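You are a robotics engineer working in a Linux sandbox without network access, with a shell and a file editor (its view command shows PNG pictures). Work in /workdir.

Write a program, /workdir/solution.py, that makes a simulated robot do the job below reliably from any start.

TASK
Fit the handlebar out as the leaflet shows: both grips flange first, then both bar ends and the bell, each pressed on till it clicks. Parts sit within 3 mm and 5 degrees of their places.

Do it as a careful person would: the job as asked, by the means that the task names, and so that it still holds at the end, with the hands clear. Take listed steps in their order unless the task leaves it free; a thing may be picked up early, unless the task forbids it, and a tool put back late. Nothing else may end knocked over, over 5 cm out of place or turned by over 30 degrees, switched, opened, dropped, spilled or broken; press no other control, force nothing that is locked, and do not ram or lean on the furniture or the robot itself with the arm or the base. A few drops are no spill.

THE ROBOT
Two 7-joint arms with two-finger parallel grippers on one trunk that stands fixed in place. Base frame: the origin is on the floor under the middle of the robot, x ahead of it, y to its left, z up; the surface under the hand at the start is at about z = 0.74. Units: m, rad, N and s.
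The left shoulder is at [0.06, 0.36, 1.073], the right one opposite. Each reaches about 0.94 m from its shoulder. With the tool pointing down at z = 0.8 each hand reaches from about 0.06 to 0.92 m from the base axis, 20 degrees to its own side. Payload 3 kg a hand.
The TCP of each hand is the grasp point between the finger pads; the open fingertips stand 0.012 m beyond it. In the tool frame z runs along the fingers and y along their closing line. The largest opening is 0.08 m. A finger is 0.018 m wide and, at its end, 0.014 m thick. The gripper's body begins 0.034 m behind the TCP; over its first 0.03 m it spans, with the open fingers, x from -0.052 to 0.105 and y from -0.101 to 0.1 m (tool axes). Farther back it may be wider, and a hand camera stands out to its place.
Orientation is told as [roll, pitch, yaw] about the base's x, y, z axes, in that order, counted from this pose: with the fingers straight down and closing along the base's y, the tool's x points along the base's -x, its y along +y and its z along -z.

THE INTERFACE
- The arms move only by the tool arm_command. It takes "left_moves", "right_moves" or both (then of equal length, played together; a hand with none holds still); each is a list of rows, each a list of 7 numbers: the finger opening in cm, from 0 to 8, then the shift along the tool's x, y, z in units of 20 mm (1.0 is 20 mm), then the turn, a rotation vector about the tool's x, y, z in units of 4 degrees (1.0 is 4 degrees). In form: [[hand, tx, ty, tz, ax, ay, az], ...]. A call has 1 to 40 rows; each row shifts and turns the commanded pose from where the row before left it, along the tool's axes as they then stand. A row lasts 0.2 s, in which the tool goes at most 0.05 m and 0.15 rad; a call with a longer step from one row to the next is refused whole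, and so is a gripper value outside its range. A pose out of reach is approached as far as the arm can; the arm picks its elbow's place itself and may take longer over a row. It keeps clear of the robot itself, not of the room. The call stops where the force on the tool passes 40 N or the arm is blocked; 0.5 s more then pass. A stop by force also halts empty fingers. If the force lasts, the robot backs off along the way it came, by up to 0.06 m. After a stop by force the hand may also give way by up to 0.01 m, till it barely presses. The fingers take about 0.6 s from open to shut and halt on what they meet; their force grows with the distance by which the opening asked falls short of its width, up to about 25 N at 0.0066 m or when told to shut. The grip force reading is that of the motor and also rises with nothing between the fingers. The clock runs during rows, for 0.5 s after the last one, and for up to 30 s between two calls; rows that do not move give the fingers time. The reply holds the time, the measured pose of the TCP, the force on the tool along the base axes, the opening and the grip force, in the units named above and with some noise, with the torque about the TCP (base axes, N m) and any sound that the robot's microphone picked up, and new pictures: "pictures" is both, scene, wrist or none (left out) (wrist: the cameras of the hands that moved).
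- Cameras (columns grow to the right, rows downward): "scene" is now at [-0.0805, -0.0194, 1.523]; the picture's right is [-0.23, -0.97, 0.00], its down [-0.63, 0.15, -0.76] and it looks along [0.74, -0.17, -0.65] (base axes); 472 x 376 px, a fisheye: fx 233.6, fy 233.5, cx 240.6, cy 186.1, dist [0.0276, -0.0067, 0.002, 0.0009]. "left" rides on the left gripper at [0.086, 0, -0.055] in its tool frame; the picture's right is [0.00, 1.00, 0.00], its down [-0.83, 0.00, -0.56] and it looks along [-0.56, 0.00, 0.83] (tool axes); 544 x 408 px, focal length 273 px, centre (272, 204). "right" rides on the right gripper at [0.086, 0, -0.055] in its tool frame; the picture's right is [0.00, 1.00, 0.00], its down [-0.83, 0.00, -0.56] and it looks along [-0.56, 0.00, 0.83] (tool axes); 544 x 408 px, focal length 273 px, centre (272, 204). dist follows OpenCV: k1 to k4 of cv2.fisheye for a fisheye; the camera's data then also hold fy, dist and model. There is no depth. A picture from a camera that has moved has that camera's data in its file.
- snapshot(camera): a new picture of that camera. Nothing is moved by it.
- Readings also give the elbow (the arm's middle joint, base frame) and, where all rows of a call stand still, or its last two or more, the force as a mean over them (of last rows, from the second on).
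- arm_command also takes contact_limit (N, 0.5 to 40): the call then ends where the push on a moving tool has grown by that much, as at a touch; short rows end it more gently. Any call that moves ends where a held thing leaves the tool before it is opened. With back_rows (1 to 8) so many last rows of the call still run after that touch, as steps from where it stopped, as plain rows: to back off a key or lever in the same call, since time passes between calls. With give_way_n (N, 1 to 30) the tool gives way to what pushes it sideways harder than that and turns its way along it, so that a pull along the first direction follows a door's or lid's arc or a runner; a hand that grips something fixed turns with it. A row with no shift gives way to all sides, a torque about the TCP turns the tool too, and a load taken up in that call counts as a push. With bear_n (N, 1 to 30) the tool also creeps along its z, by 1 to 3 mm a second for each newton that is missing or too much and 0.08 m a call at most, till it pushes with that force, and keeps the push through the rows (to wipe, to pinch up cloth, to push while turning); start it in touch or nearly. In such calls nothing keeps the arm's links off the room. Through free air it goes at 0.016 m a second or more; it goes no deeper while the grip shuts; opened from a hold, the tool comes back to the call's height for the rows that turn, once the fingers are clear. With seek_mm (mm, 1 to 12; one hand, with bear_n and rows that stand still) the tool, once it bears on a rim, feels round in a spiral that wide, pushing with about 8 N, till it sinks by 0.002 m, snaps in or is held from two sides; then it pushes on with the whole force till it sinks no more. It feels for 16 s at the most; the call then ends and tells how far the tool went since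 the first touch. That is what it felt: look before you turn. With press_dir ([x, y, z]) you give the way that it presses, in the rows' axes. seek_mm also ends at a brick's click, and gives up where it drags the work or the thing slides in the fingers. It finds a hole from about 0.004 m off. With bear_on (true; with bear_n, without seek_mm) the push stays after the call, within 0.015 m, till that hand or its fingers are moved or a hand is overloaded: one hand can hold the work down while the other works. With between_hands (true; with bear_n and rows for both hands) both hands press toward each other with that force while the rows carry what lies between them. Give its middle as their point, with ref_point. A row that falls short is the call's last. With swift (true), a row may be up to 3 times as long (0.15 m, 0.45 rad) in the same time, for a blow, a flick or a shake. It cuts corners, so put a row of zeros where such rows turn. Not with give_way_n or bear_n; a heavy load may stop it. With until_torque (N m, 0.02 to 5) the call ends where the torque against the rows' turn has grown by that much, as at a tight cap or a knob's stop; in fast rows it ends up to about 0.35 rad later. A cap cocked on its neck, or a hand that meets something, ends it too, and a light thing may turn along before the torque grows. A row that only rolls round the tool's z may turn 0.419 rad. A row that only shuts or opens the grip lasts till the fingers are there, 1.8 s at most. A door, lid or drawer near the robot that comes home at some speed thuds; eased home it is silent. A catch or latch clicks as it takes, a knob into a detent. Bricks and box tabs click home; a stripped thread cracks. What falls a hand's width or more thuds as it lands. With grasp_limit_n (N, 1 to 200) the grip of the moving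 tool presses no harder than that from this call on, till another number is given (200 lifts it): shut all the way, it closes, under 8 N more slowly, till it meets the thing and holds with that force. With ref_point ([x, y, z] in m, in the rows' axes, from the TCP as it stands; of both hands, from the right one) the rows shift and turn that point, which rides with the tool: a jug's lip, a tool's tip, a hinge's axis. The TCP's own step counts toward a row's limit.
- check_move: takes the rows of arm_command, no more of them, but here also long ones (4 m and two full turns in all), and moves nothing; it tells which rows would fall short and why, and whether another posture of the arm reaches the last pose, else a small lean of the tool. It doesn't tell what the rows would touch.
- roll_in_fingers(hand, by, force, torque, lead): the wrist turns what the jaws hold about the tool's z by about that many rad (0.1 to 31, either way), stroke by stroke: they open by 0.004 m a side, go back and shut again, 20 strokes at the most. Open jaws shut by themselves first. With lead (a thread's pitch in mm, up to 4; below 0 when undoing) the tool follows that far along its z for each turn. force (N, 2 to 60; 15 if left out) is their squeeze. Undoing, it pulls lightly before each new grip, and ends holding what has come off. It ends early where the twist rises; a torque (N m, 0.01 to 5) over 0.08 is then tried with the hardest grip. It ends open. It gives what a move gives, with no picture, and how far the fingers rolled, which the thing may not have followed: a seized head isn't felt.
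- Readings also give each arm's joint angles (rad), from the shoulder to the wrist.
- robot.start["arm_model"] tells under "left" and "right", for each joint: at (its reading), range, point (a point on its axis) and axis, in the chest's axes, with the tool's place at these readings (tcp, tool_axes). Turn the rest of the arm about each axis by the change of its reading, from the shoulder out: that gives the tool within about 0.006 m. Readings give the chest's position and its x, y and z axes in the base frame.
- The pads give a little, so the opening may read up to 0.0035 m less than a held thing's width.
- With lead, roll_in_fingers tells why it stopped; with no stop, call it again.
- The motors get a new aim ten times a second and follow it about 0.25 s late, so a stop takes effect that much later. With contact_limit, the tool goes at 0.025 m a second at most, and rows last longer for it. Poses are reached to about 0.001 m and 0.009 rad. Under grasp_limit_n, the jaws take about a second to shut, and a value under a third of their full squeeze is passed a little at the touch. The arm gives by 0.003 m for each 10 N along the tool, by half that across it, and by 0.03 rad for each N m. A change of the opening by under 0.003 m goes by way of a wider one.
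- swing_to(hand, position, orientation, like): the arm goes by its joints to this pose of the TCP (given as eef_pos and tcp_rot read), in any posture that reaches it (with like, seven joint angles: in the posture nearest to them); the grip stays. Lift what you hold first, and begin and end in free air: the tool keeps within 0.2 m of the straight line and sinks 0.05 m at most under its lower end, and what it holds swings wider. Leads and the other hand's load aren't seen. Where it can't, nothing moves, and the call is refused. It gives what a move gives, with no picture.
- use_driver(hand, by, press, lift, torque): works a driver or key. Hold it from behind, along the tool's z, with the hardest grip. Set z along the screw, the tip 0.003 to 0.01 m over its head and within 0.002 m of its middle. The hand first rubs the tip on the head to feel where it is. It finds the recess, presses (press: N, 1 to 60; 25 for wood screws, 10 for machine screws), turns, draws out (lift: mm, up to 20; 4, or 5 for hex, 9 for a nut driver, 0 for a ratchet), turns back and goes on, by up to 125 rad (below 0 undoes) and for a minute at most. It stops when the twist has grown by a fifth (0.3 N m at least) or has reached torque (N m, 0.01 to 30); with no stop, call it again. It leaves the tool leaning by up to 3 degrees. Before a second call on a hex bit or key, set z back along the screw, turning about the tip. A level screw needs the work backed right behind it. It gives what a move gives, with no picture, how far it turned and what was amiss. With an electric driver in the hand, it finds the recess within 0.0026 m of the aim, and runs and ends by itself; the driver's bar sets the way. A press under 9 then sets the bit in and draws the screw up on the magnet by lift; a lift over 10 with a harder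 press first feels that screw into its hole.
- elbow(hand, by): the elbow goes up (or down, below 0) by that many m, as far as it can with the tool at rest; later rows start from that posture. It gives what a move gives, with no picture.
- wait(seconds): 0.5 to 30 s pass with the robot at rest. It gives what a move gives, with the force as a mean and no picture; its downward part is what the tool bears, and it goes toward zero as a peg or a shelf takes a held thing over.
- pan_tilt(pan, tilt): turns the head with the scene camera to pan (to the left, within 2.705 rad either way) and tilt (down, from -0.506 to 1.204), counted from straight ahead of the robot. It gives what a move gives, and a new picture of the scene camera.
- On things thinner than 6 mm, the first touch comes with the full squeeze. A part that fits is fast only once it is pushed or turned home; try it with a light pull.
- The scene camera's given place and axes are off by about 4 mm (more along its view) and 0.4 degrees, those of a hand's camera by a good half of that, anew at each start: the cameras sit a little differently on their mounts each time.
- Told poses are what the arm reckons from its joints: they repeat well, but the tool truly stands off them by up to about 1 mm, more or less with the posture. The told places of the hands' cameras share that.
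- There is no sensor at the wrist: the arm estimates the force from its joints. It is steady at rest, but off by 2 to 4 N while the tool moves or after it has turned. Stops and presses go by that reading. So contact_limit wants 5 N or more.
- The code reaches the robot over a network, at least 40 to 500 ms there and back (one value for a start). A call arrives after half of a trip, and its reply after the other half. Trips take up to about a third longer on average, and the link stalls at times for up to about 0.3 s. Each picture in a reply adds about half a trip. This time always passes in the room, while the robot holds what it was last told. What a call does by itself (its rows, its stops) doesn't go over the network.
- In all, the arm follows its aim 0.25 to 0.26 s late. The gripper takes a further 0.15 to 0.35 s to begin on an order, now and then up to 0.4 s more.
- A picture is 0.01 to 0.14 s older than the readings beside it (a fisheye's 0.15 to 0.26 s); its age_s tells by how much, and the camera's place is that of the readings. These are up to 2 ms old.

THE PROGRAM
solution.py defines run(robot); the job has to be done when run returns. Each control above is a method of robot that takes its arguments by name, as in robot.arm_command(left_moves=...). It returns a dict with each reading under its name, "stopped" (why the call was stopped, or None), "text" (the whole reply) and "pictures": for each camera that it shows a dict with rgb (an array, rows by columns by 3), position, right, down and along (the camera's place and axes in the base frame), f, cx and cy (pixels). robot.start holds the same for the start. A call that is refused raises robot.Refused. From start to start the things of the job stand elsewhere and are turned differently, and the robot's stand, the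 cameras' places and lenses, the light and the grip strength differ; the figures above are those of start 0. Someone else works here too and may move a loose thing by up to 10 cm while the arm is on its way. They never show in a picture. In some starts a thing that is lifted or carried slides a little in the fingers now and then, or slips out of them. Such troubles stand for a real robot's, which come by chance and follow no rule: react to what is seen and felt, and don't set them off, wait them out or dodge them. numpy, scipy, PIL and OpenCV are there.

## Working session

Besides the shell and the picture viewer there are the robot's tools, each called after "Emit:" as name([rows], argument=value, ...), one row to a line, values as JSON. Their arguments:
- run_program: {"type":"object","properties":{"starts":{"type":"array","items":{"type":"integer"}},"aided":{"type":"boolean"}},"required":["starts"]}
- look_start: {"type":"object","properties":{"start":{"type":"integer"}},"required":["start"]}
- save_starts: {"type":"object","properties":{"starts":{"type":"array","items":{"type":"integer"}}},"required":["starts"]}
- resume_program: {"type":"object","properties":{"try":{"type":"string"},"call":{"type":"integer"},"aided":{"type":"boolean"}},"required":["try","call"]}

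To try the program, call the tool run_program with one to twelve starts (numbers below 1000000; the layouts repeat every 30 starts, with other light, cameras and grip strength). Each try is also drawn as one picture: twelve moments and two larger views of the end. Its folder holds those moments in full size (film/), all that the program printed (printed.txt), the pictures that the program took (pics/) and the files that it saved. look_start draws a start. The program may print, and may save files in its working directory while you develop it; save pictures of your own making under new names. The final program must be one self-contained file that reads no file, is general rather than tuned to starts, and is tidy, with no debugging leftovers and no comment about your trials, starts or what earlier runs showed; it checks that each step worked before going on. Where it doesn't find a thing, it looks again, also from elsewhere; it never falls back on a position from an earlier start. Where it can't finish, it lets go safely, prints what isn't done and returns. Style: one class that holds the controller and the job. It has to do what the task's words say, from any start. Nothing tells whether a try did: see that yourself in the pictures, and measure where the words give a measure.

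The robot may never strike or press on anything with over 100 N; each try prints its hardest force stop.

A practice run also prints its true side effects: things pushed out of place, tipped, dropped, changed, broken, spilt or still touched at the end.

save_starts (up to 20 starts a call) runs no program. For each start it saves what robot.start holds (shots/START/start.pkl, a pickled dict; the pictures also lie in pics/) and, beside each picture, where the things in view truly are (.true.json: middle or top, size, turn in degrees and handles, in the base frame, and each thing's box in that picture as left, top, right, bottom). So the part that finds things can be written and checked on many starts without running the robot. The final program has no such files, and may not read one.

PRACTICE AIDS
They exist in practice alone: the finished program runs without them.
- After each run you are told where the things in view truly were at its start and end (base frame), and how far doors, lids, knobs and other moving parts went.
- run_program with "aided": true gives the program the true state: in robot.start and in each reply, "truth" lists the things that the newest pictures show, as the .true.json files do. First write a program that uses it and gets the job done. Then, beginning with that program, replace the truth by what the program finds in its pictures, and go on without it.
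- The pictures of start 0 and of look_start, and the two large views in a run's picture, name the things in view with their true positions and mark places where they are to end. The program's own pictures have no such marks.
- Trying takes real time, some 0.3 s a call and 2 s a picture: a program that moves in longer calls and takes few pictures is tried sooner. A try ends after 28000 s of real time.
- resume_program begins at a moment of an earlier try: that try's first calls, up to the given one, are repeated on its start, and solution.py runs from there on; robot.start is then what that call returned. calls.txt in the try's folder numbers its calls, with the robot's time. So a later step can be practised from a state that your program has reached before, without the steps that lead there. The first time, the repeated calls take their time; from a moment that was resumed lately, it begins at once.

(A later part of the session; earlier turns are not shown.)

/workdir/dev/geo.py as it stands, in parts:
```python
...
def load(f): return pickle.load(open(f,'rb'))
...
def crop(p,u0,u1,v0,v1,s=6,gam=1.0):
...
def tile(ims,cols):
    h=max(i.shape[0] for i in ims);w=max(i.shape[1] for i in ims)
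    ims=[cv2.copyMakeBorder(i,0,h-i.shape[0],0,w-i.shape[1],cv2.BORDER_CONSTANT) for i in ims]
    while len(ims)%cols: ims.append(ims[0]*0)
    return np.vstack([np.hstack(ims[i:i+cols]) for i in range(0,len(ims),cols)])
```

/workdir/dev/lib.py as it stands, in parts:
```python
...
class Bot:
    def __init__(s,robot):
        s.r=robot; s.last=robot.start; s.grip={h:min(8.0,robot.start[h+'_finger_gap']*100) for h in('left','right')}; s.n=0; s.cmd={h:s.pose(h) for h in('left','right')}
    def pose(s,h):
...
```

View /workdir/tmp/a.png

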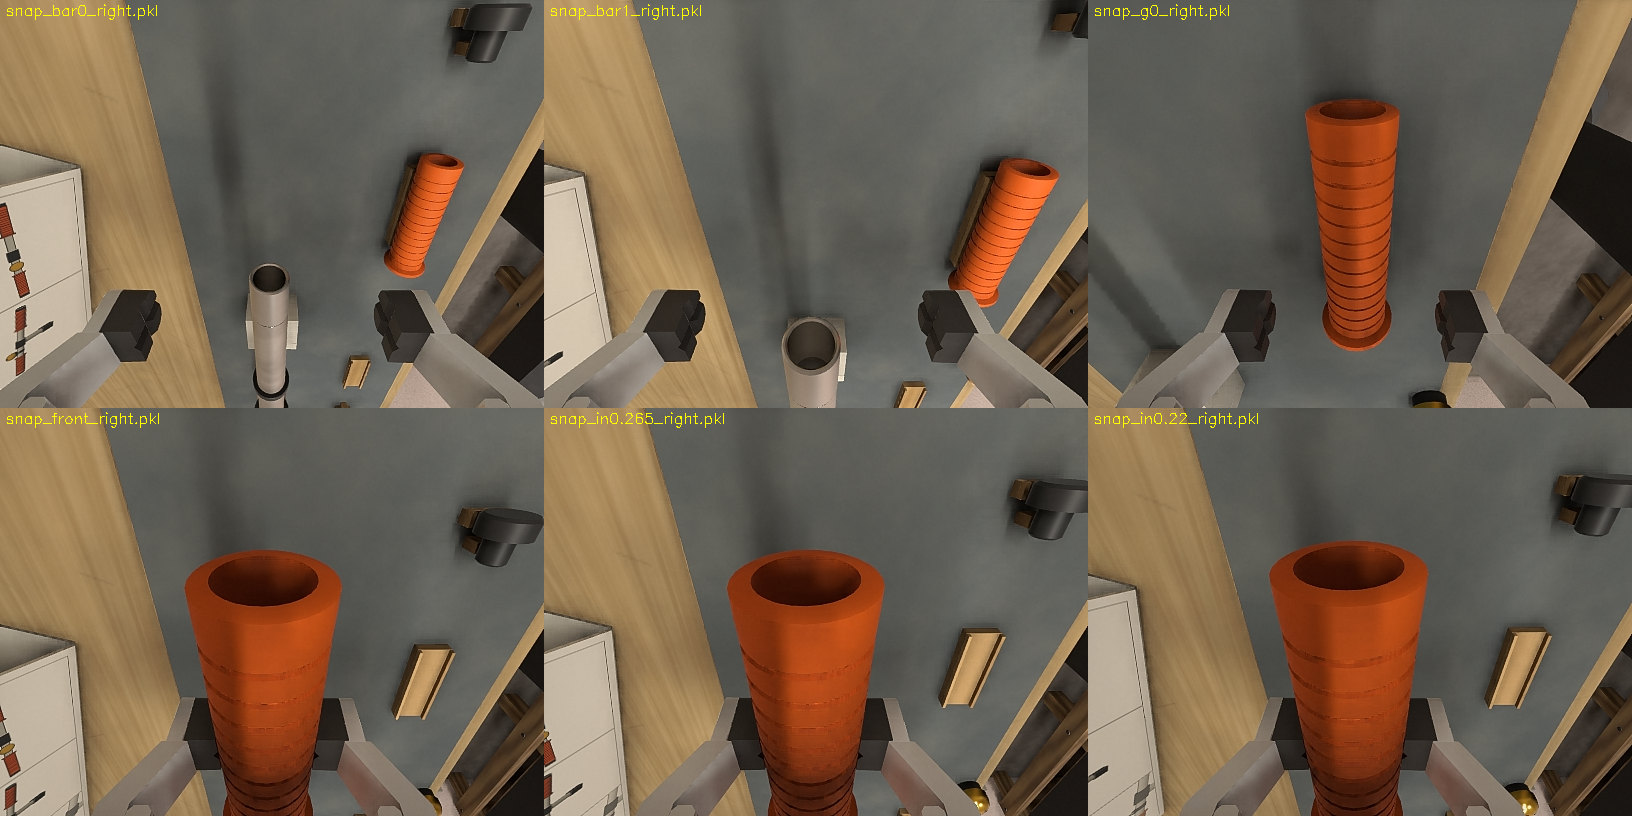

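```bash
cd /workdir; python3 -c "
import sys; sys.path.insert(0,'dev')
from geo import *
ims=[]
for s,h in [(0,'left'),(2,'right'),(7,'left'),(13,'right')]:
    p=load(f'shots/{s}/start.pkl')['pictures'][h]
    ims.append(crop(p,20,180,270,408,s=5,gam=.7))
cv2.imwrite('tmp/a.png',tile(ims,2))
"
```

```text
(no output)
```

View /workdir/tmp/a.png

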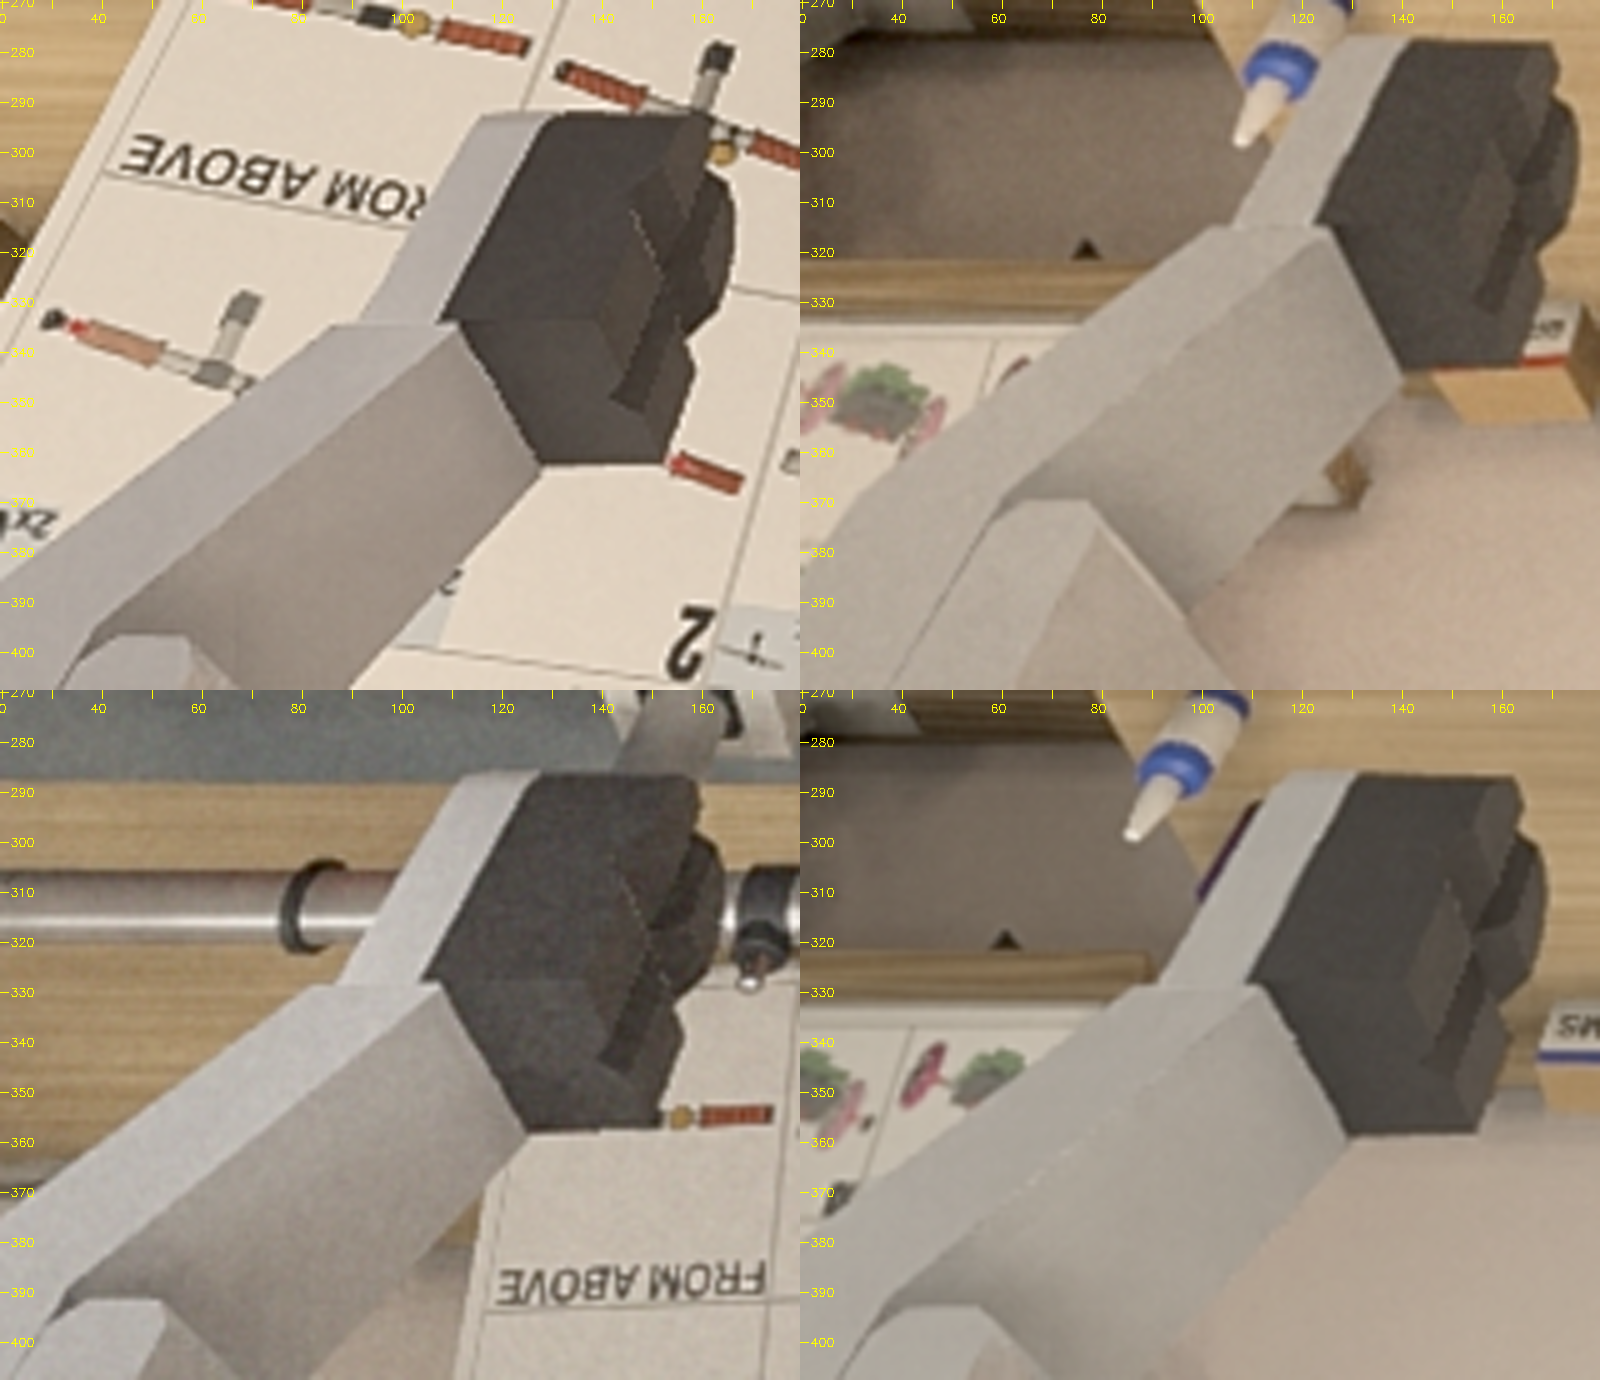

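```bash
cd /workdir; cat > dev/fingers.py <<'EOF'
import sys; sys.path.insert(0,'dev')
from geo import *
from scipy.spatial.transform import Rotation as Rot
from scipy.optimize import least_squares
np.set_printoptions(precision=3,suppress=True,linewidth=200)
R0=np.diag([-1.,1,-1])
# nominal mount
rows=[]
for s in range(30):
    st=load(f'shots/{s}/start.pkl')
    for h in('left','right'):
        p=st['pictures'][h]; R=Rot.from_euler('xyz',st[h+'_tcp_rot']).as_matrix()@R0
        rows.append(np.r_[R.T@(p['position']-st[h+'_eef_pos'])*1000,R.T@p['along'],R.T@p['right']])
rows=np.array(rows); print(np.round(rows.mean(0),5).tolist(),rows.std(0), np.degrees(np.arctan2(-rows[:,3].mean(),rows[:,5].mean())))
EOF
python3 dev/fingers.py
```

```text
[85.7138, -0.02515, -54.72638, -0.56225, -5e-05, 0.82698, 0.00018, 1.0, 0.00018] [0.51  0.481 0.238 0.001 0.001 0.001 0.001 0.    0.001] 34.21123610598092
```

```bash
cd /workdir; python3 -c "
import sys,glob; sys.path.insert(0,'dev')
from geo import *
from scipy.spatial.transform import Rotation as Rot
np.set_printoptions(precision=2,suppress=True,linewidth=200)
R0=np.diag([-1.,1,-1])
for f in sorted(glob.glob('runs/00[45]*/snap*left.pkl'))+sorted(glob.glob('runs/006*/snap*right.pkl'))[:8]:
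    p=load(f);st=p['reading'];h='left' if 'left' in f else 'right'
    R=Rot.from_euler('xyz',st[h+'_tcp_rot']).as_matrix()@R0
    print(f[5:],R.T@(p['position']-st[h+'_eef_pos'])*1000,R.T@p['along']*1000,R.T@p['right']*1000,p['age_s'])
for s in range(6):
    st=load(f'shots/{s}/start.pkl')
    for h in('left','right'):
        p=st['pictures'][h]; R=Rot.from_euler('xyz',st[h+'_tcp_rot']).as_matrix()@R0
        print(s,h,R.T@(p['position']-st[h+'_eef_pos'])*1000,R.T@p['along']*1000,R.T@p['right']*1000)
"
```

```text
Traceback (most recent call last):
  File "<string>", line 9, in <module>
    R=Rot.from_euler('xyz',st[h+'_tcp_rot']).as_matrix()@R0
                           ~~^^^^^^^^^^^^^^
KeyError: 'left_tcp_rot'
```

```bash
cd /workdir; python3 -c "
import sys,glob; sys.path.insert(0,'dev')
from geo import *
from scipy.spatial.transform import Rotation as Rot
np.set_printoptions(precision=2,suppress=True,linewidth=200)
R0=np.diag([-1.,1,-1])
p=load('runs/005_start0/snap_pre_left.pkl'); print({k:v for k,v in p.items() if k!='rgb' and k!='reading'}, {k:v for k,v in p['reading'].items() if k!='truth'})
for s in range(6):
    st=load(f'shots/{s}/start.pkl')
    for h in('left','right'):
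        p=st['pictures'][h]; R=Rot.from_euler('xyz',st[h+'_tcp_rot']).as_matrix()@R0
        print(s,h,R.T@(p['position']-st[h+'_eef_pos'])*1000,R.T@p['along']*1000,R.T@p['right']*1000)
import re
for l in open('runs/005_start0/printed.txt'):
    if l.startswith('t='): print(l[:100].strip())
for f in ['pre','held','lift','front','in0.265','in0.25','in0.22','in0.19','in0.165','in0.155','in0.15','in0.145','end']:
    p=load(f'runs/005_start0/snap_{f}_left.pkl')
    M=np.array([p['right'],p['down'],p['along']]).T
    a=np.radians(34.21); Mc=np.array([[0,1,0],[-np.cos(a),0,-np.sin(a)],[-np.sin(a),0,np.cos(a)]]).T
    R=M@Mc.T
    print(f,(p['position']-R@[0.0857,0,-0.0547])*1000,Rot.from_matrix(R@R0).as_euler('xyz',degrees=True),p['age_s'])
"
```

```text
{'position': array([0.49, 0.23, 0.83]), 'right': array([ 1.,  0., -0.]), 'down': array([ 0.  , -0.83,  0.56]), 'along': array([-0.  , -0.56, -0.83]), 'f': 273.2, 'cx': 272.0, 'cy': 204.0, 'age_s': 0.045} {'stopped': None, 'text': 'taken', 'taken': ''}
0 left [ 85.49  -0.8  -54.87] [-560.54   -0.5   828.12] [  -1.6 1000.    -0.4]
0 right [ 85.55   0.72 -54.42] [-561.33   -0.19  827.64] [  -0.3 1000.    -0. ]
1 left [ 86.19  -0.6  -54.87] [-562.15    0.    827.03] [   0.4 1000.     0.3]
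1 right [ 85.3   0.  -54.4] [-563.3    0.6  826.2] [   0.2 1000.    -0.6]
2 left [ 85.21  -0.7  -54.63] [-562.55    1.9   826.78] [   2.4 1000.    -0.6]
2 right [ 85.4   0.3 -54.3] [-562.4    1.5  826.9] [   2.4 1000.    -0.2]
3 left [ 85.2   -0.81 -55.2 ] [-561.5     1.25  827.4 ] [  -0.8 1000.    -2. ]
3 right [ 85.91   0.23 -54.53] [-561.76    0.32  827.38] [  -0.5 1000.    -0.6]
4 left [ 85.6    0.63 -54.9 ] [-562.1     1.82  827.1 ] [   1.7 1000.    -1. ]
4 right [ 85.8   -0.07 -54.9 ] [-562.      1.62  827.1 ] [   1.4 1000.    -1. ]
5 left [ 85.4    0.67 -54.9 ] [-562.9    -1.53  826.6 ] [  -1.5 1000.     0.7]
5 right [ 85.8    0.07 -54.6 ] [-562.5    -1.12  826.8 ] [  -1.1 1000.     0.5]
t=3.4 left p [0.4855 0.1497 0.8697] err [-0.5 -0.3 -0.3] rot [ 0.    0.   -0.07] F [5.4, 0.1, -7.2]
t=13.5 left p [0.4855 0.1492 0.8698] err [-0.5 -0.8 -0.2] rot [-0.    0.11  0.1 ] F [5.0, 1.1, -8.2]
t=14.3 left p [0.4867 0.1503 0.8694] err [ 0.7  0.3 -0.6] rot [ 0.    0.11 -0.41] F [4.8, 0.3, -7.7]
t=15.1 left p [0.4855 0.1503 0.8707] err [-0.5  0.3  0.7] rot [-0.11 -0.4   0.1 ] F [4.4, 0.5, -8.4]
t=17.5 left p [0.4853 0.15   0.7746] err [-0.7 -0.  -0.4] rot [0.11 0.11 0.1 ] F [4.0, -0.5, -8.2] T
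t=19.5 left p [0.4858 0.1499 0.7747] err [-0.2 -0.1 -0.3] rot [ 0.11  0.17 -0.01] F [3.1, 0.9, -8.1]
t=21.0 left p [0.4861 0.1504 0.8201] err [0.1 0.4 0.1] rot [0.11 0.17 0.1 ] F [5.0, 0.0, -8.7] T [-0
t=23.4 left p [0.5669 0.2696 0.8801] err [ 0.9 -0.4  0.1] rot [-0.11 -0.29 -0.13] F [4.5, 0.6, -10.1
t=25.0 left p [0.6255 0.2698 0.8794] err [-0.5 -0.2 -0.6] rot [-0.11 -0.11 -0.13] F [4.0, -0.5, -8.5
t=26.2 left p [0.6262 0.2699 0.8803] err [ 0.2 -0.1  0.3] rot [-0.11 -0.11 -0.13] F [5.0, 0.8, -8.4]
t=28.3 left p [0.6265 0.2447 0.8794] err [ 0.5 -0.3 -0.6] rot [0.11 0.4  0.1 ] F [0.0, -1.1, -0.4] T
t=30.1 left p [0.6257 0.2303 0.8802] err [-0.3  0.3  0.2] rot [ 0.11 -0.11  0.1 ] F [-2.0, 1.4, -0.9
t=32.6 left p [0.6259 0.2004 0.8797] err [-0.1  0.4 -0.3] rot [ 0.17 -0.11 -0.01] F [-0.4, 0.6, -0.7
t=35.2 left p [0.6257 0.1704 0.8801] err [-0.3  0.4  0.1] rot [ 0.    0.06 -0.01] F [-2.1, 0.7, -3.2
t=37.5 left p [0.6259 0.1449 0.88  ] err [-0.1 -0.1  0. ] rot [ 0.    0.06 -0.01] F [0.4, 0.7, -3.4]
t=39.1 left p [0.6264 0.1355 0.8799] err [ 0.4  0.5 -0.1] rot [ 0.    0.06 -0.01] F [-2.1, 2.5, -2.6
t=40.7 left p [0.6265 0.1305 0.88  ] err [0.5 0.5 0. ] rot [0.11 0.   0.1 ] F [0.6, 3.5, -3.1] T [0.
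t=42.3 left p [0.6266 0.1303 0.8803] err [0.6 5.3 0.3] rot [0.23 0.11 0.1 ] F [-1.2, 13.0, -1.0] T [
t=44.9 left p [0.6255 0.1238 0.8812] err [-1.1 -6.5  0.9] rot [-0.52 -0.34  0.1 ] F [0.0, -0.6, 0.0]
t=46.2 left p [0.6271 0.1306 0.9602] err [ 0.5  0.3 -0.1] rot [0.11 0.4  0.1 ] F [0.2, -1.3, 0.6] T
pre [485.12 149.29 774.96] [ -0.21   0.09 -89.98] 0.045
held [485.87 149.08 774.97] [ -0.3    0.09 -90.09] 0.042
lift [486.3  149.07 820.39] [ -0.23   0.07 -89.99] 0.035
front [626.13 268.85 880.88] [  0.    -0.05 -90.12] 0.018
in0.265 [626.67 243.75 879.88] [ -0.49   0.15 -89.91] 0.045
in0.25 [625.52 229.17 880.09] [ -0.01   0.07 -89.91] 0.028
in0.22 [625.97 199.24 879.97] [ -0.     0.15 -90.02] 0.044
in0.19 [625.33 169.31 880.39] [ -0.17   0.01 -90.07] 0.027
in0.165 [625.79 144.   880.1 ] [ -0.17   0.   -90.03] 0.044
in0.155 [626.63 134.23 880.15] [ -0.17   0.03 -90.08] 0.027
in0.15 [626.58 129.49 880.06] [ -0.1    0.09 -89.95] 0.033
in0.145 [626.73 129.26 880.34] [ -0.15   0.17 -89.95] 0.017
end [627.01 129.41 960.53] [ -0.44   0.12 -89.98] 0.04
```

```bash
cd /workdir; cat > dev/fingers.py <<'EOF'
import sys; sys.path.insert(0,'dev')
from geo import *
from scipy.spatial.transform import Rotation as Rot
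from scipy.optimize import least_squares
np.set_printoptions(precision=2,suppress=True,linewidth=200)
R0=np.diag([-1.,1,-1])
def segs(d,gap):
    yb,x1,x0,z0,z1=d; out=[]
    for s in(-1,1):
        y=s*(gap/2+yb)
        out+= [((x1,y,z0+.002),(x1,y,z1-.002),(0,s,0)),((x1-.003,y,z0),(x0+.002,y,z0),(0,s,0)),
               ((x1,y-s*.001,z1),(x1,y-s*.007,z1),(0,0,1)),((x0,y-s*.001,z0),(x0,y-s*.006,z0),(-1,0,0))]
    return np.array(out)
def pr(X,cam,d):
    M,c=cam; M=M@Rot.from_rotvec(d[3:]).as_matrix(); c=c+d[:3]
    q=(X-c)@M; return np.stack([271.5+273.2*q[...,0]/q[...,2],203.5+273.2*q[...,1]/q[...,2]],-1)
def pts(d,gap):
    S=segs(d,gap); t=np.linspace(0,1,12)[None,:,None]
    P=S[:,0,None]*(1-t)+S[:,1,None]*t
    return P.reshape(-1,3),np.repeat(S[:,1]-S[:,0],12,0),np.repeat(S[:,2],12,0)
def samp(g,uv): return cv2.remap(g,uv[...,0].astype(np.float32),uv[...,1].astype(np.float32),cv2.INTER_LINEAR,borderMode=cv2.BORDER_REPLICATE)
D=np.array([.0093,.009,-.009,-.012,.012])
data=[]
for s in range(30):
    st=load(f'shots/{s}/start.pkl')
    for h in('left','right'):
        p=st['pictures'][h]; R=Rot.from_euler('xyz',st[h+'_tcp_rot']).as_matrix()@R0
        cam=(R.T@np.array([p['right'],p['down'],p['along']]).T,R.T@(p['position']-st[h+'_eef_pos']))
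        data.append(dict(cam=cam,g=p['rgb'].astype(np.float32).mean(2),gap=st[h+'_finger_gap'],d=np.zeros(6),rgb=p['rgb']))
def assoc(e,reach,coarse=False):
    P,T,N=pts(D,e['gap']); uv=pr(P,e['cam'],e['d']); t=pr(P+T*.01,e['cam'],e['d'])-uv
    n=t[:,::-1]*[1,-1]; n/=np.linalg.norm(n,axis=1)[:,None]; n*=np.sign(((pr(P+N*1e-4,e['cam'],e['d'])-uv)*n).sum(1))[:,None]
    if coarse:
        sh=np.stack(np.meshgrid(np.arange(-30,31),np.arange(-30,31)),-1).reshape(-1,1,2)
        for sl in(slice(0,48),slice(48,96)):
            lg=np.log(e['g']+10)
            sc=np.clip(samp(lg,uv[sl]+sh+2*n[sl])-samp(lg,uv[sl]+sh-2*n[sl]),-1,.6).mean(1); uv[sl]+=sh[sc.argmax()]
    o=np.arange(-reach-1,reach+1.01,.25); prof=samp(e['g'],uv[:,None]+o[None,:,None]*n[:,None])
    g=prof[:,8:]-prof[:,:-8]; k=np.clip(g.argmax(1),1,g.shape[1]-2); i=np.arange(len(k))
    w=np.clip(g-0.6*g[i,k][:,None],0,None); off=(w*o[4:-4]).sum(1)/(w.sum(1)+1e-9)
    e['tg']=uv+off[:,None]*n; e['n']=n; e['w']=np.clip(g[i,k]/40,0,1)
def res(e,D,d):
    P,_,_=pts(D,e['gap']); return np.r_[e['w']*((pr(P,e['cam'],d)-e['tg'])*e['n']).sum(1)/0.3,d[:3]/.0025,d[3:]/.004]
for it in range(4):
    for e in data:
        assoc(e,4 if it==0 else 2.5,it==0)
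        e['d']=least_squares(lambda d:res(e,D,d),e['d'],loss='soft_l1',x_scale=1e-3).x
    from scipy.sparse import lil_matrix
    n=len(data); m=102; S=lil_matrix((n*m,5+6*n)); S[:,:5]=1
    for i in range(n): S[i*m:(i+1)*m,5+6*i:11+6*i]=1
    r=least_squares(lambda x:np.concatenate([res(e,x[:5],x[5+6*i:11+6*i]) for i,e in enumerate(data)]),np.r_[D,np.concatenate([e['d'] for e in data])],jac_sparsity=S,x_scale=1e-3,max_nfev=30)
    D=r.x[:5]
    for i,e in enumerate(data): e['d']=r.x[5+6*i:11+6*i]
    A=np.array([e['d'] for e in data])*1000
    print(D*1000,A.mean(0),A.std(0),np.sqrt(np.mean(r.fun**2))*.3)
print(np.array([np.sqrt(np.mean(res(e,D,e['d'])[:96]**2))*.3 for e in data]))
print(np.mean([res(e,D,e['d'])[:96].reshape(8,12).mean(1)*.3 for e in data],0))
print(A[:8])
EOF
python3 dev/fingers.py
```

```text
[ -1.96  26.42  11.6  -16.34   4.14] [ 0.03  0.27 -0.02  3.56 -0.29  2.64] [ 1.64  3.29  2.08  9.05 26.8  23.13] 0.8684863243624986
[-10.88  40.2   28.8  -25.42  -9.87] [-0.02  0.1   0.01  0.99  1.03  2.21] [ 1.25  2.22  1.68  6.01 22.65 20.88] 0.5463346929409001
[-12.39  42.59  31.81 -26.94 -12.24] [ 0.01  0.07 -0.    1.12  1.38  1.97] [ 1.19  2.07  1.6   5.86 22.2  20.83] 0.539367780152299
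[-15.19  46.98  37.31 -29.77 -16.57] [ 0.02  0.12 -0.01  1.14  0.65  2.45] [ 1.09  1.91  1.44  5.84 22.62 21.1 ] 0.564913914198565
[0.55 0.55 0.55 0.52 0.63 0.49 0.45 0.45 0.35 0.66 0.45 0.33 0.56 0.36 0.86 0.47 0.29 0.5  0.44 0.37 0.44 0.47 0.42 0.42 0.25 0.65 0.42 0.44 0.4  0.76 0.47 0.34 1.11 0.54 0.28 0.47 0.45 0.89 0.53
 0.38 0.62 0.52 0.38 0.47 0.7  0.26 0.41 0.38 0.55 0.22 0.34 0.42 0.37 0.39 1.07 0.93 0.49 0.44 0.42 0.46]
[-0.01  0.01  0.01  0.03  0.02 -0.01 -0.05  0.02]
[[  1.14   0.77   1.07   6.94   1.84  -5.51]
 [ -0.03  -1.3    1.38  -0.22  19.21 -15.95]
 [  0.13   0.46  -0.58   4.17  -9.75   4.86]
 [  1.66   0.12  -1.95   7.91  -9.02   4.06]
 [  0.54  -0.61  -1.11   0.14  10.86  -8.78]
 [  0.95  -0.49  -1.99  -4.3  -10.47   5.11]
 [ -1.01   0.32   0.     2.06  -0.51  -0.06]
 [ -0.95  -0.54   1.25   4.46  -7.52   1.68]]
```

```bash
cd /workdir; python3 - <<'EOF'
s=open('dev/fingers.py').read()
i=s.index('for it in range(4):')
s=s[:i]+'''
D=np.array([.0093,.009,-.009,-.012,.012])
for it in range(3):
  for e in data:
    assoc(e,4 if it==0 else 2.5,it==0)
    e['d']=least_squares(lambda d:res(e,D,d),e['d'],loss='soft_l1',x_scale=1e-3).x
A=np.array([e['d'] for e in data])*1000; print(A.mean(0),A.std(0))
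print(np.mean([res(e,D,e['d'])[:96].reshape(8,12).mean(1)*.3 for e in data],0))
ims=[]
for e in data[:12:2]:
    im=cv2.resize(e['rgb'][260:385,90:455,::-1],None,fx=4,fy=4,interpolation=cv2.INTER_CUBIC)
    for q in (e['tg']-[90,260]+.5)*4: cv2.circle(im,tuple(q.astype(int)),1,(0,255,0),-1)
    for q in (pr(pts(D,e['gap'])[0],e['cam'],e['d'])-[90,260]+.5)*4: cv2.circle(im,tuple(q.astype(int)),1,(0,0,255),-1)
    ims.append(im)
cv2.imwrite('tmp/a.png',tile(ims[:3],1))
'''
open('dev/fingers2.py','w').write(s)
EOF
python3 dev/fingers2.py
```

```text
[-1.38 -0.66 -9.01 30.08  6.59 -1.69] [ 1.89  7.98  2.86 12.66 55.93 32.15]
[-0.43  0.45 -0.08 -0.28 -0.44  0.49 -0.1  -0.26]
```

View /workdir/tmp/a.png

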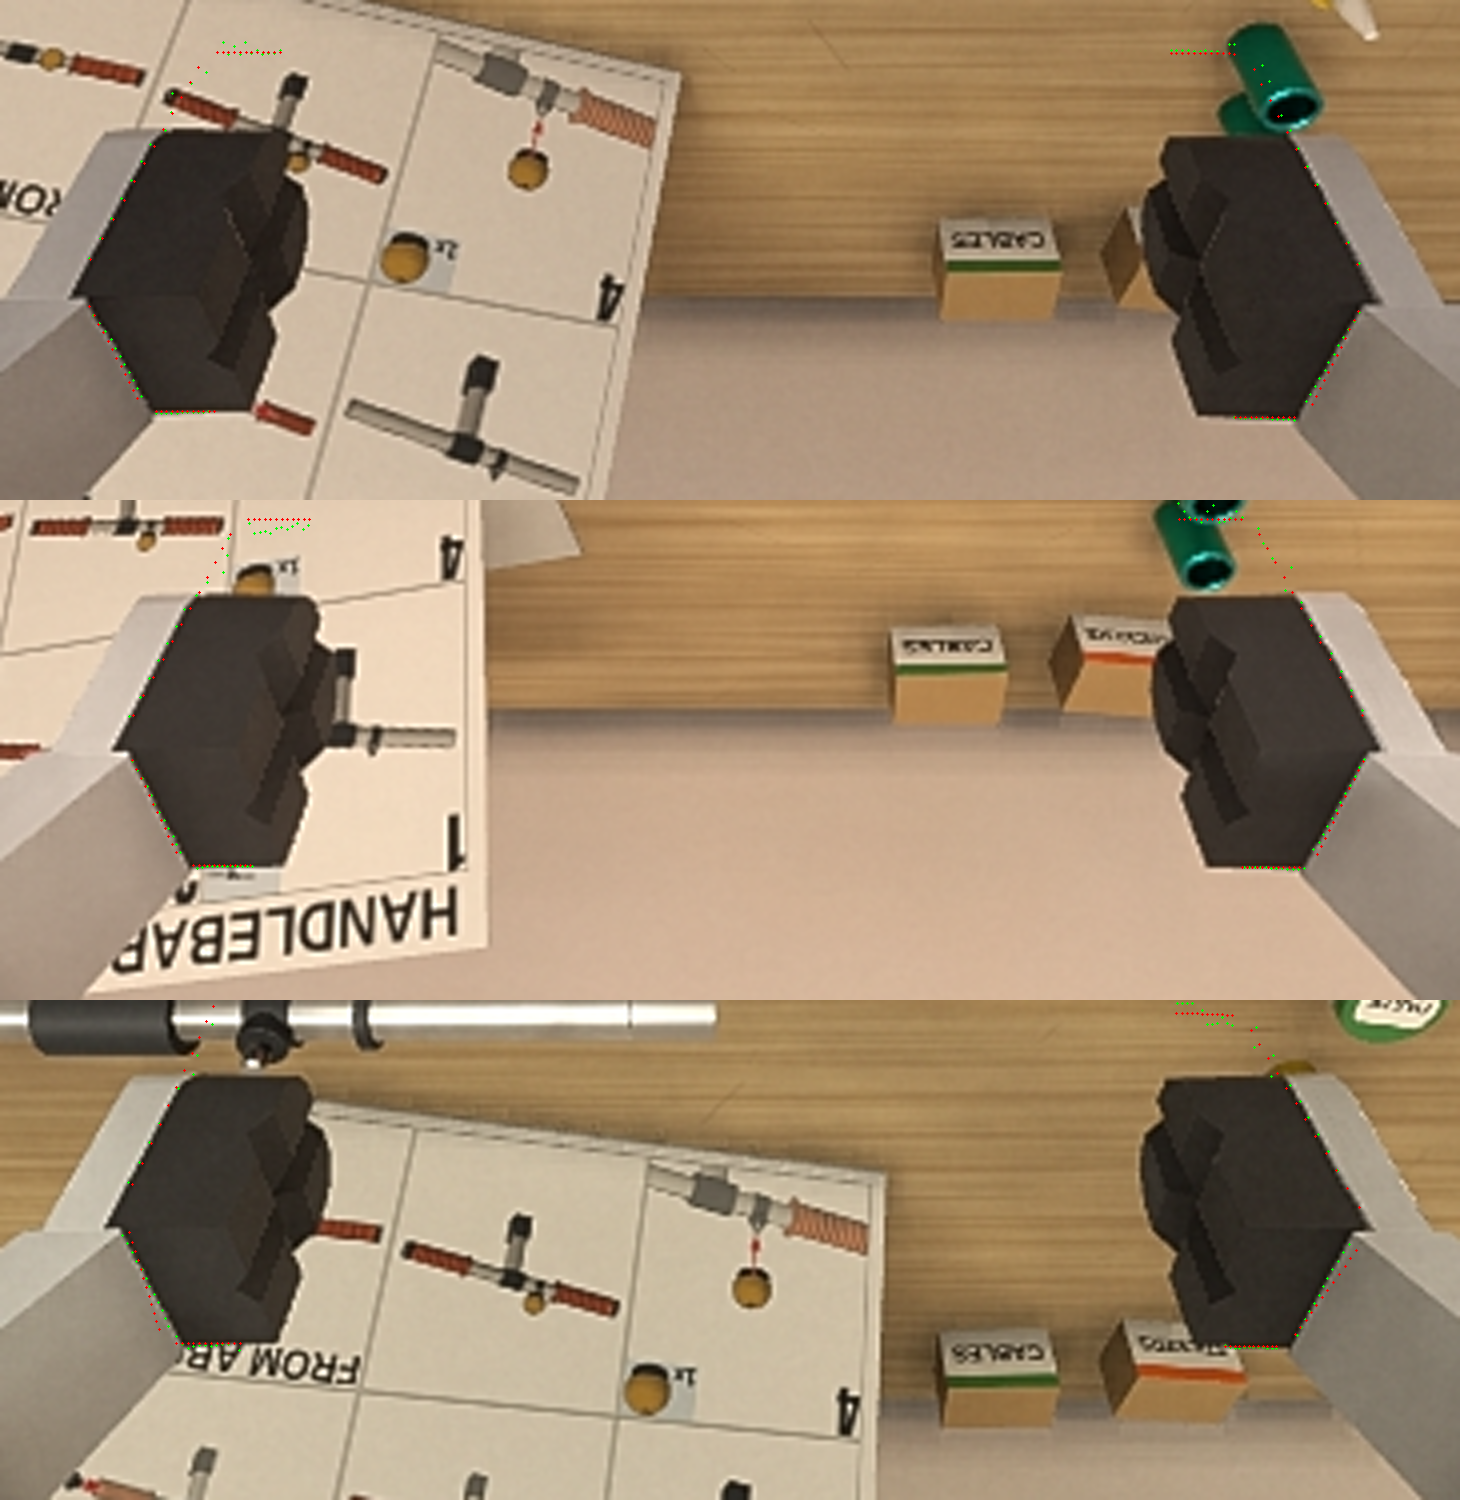

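```bash
cd /workdir; python3 - <<'EOF'
s=open('dev/fingers.py').read()
s=s.replace("yb,x1,x0,z0,z1=d; out=[]","yb,yc,x1,z0,z1=d; x0=-x1; out=[]")
s=s.replace("((x1-.003,y,z0),(x0+.002,y,z0),(0,s,0))","((x1-.003,s*(gap/2+yc),z0),(x0+.002,s*(gap/2+yc),z0),(0,s,0))")
s=s.replace("D=np.array([.0093,.009,-.009,-.012,.012])","D=np.array([.0093,.0086,.0085,-.0078,.0075])")
s=s.replace("(x1,y-s*.001,z1),(x1,y-s*.007,z1)","(x1,y-s*.002,z1),(x1,y-s*.007,z1)")
s=s.replace("def res(e,D,d):","def res(e,D,d):\n    if FIX: D=np.array([D[0],D[1],D[2],D[3],D[4]])")
s=s.replace("data=[]","data=[];FIX=0")
s=s.replace("""    D=r.x[:5]""","""    D=r.x[:5]""")
s=s.replace("for it in range(4):","for it in range(2):")
s+='''
ims=[]
for e in data[:12:2]:
    im=cv2.resize(e['rgb'][260:385,90:455,::-1],None,fx=4,fy=4,interpolation=cv2.INTER_CUBIC)
    for q in (e['tg']-[90,260]+.5)*4: cv2.circle(im,tuple(q.astype(int)),1,(0,255,0),-1)
    for q in (pr(pts(D,e['gap'])[0],e['cam'],e['d'])-[90,260]+.5)*4: cv2.circle(im,tuple(q.astype(int)),1,(0,0,255),-1)
    ims.append(im)
cv2.imwrite('tmp/a.png',tile(ims[:2],1))
'''
s=s.replace("np.concatenate([res(e,x[:5],x[5+6*i:11+6*i]) for i,e in enumerate(data)])","np.concatenate([res(e,x[:5],x[5+6*i:11+6*i]) for i,e in enumerate(data)]+[x[5:].reshape(-1,6).mean(0)/1e-5])").replace("S=lil_matrix((n*m,5+6*n)); S[:,:5]=1","S=lil_matrix((n*m+6,5+6*n)); S[:n*m,:5]=1\n    for k in range(6): S[n*m+k,5+k::6]=1").replace("jac_sparsity=S,","loss='soft_l1',")
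open('dev/fingers2.py','w').write(s)
EOF
time python3 dev/fingers2.py
```

```text
[ 9.7   8.79  8.87 -4.12 10.95] [ 0.05  0.11 -0.   12.19 -0.05  0.06] [ 2.03  2.03  3.13 13.82 12.55  6.84] 4.7107153225211515
[ 9.44  8.15  8.51 -5.82  9.53] [-0.   0.1  0.   0.   0.   0. ] [1.99 1.33 2.55 5.23 5.44 3.92] 0.34952196376108097
[0.35 0.53 0.23 0.31 0.31 0.15 0.4  0.34 0.17 0.28 0.17 0.12 0.34 0.28 0.35 0.32 0.19 0.78 0.58 0.19 0.38 0.19 0.21 0.15 0.2  0.32 0.23 0.16 0.19 0.29 0.42 0.16 0.37 0.18 0.28 0.66 0.19 0.72 0.65
 0.35 0.29 0.22 0.18 0.2  0.14 0.23 0.36 0.15 0.63 0.14 0.17 0.22 0.65 0.24 0.13 0.23 0.8  0.17 0.16 0.21]
[ 0.   -0.01 -0.14 -0.04 -0.01 -0.   -0.06 -0.  ]
[[  1.95   0.59   2.63   4.47   2.27  -8.17]
 [ -0.76   1.32   3.09   3.87  -3.59  -1.04]
 [  0.8   -1.01  -0.29  -0.48  -0.24  -0.68]
 [  3.02   0.99  -2.41   1.52 -14.2    7.99]
 [  0.72   0.04  -1.49  -2.54  -2.85   0.02]
 [  1.93  -1.88  -2.68  -8.17  -1.69   1.05]
 [ -2.42  -0.7    0.24  -0.27   3.74  -1.46]
 [ -2.01  -1.65   2.78   7.79  -1.52  -1.22]]
real	1m11.696s
user	1m26.468s
sys	0m0.643s
```

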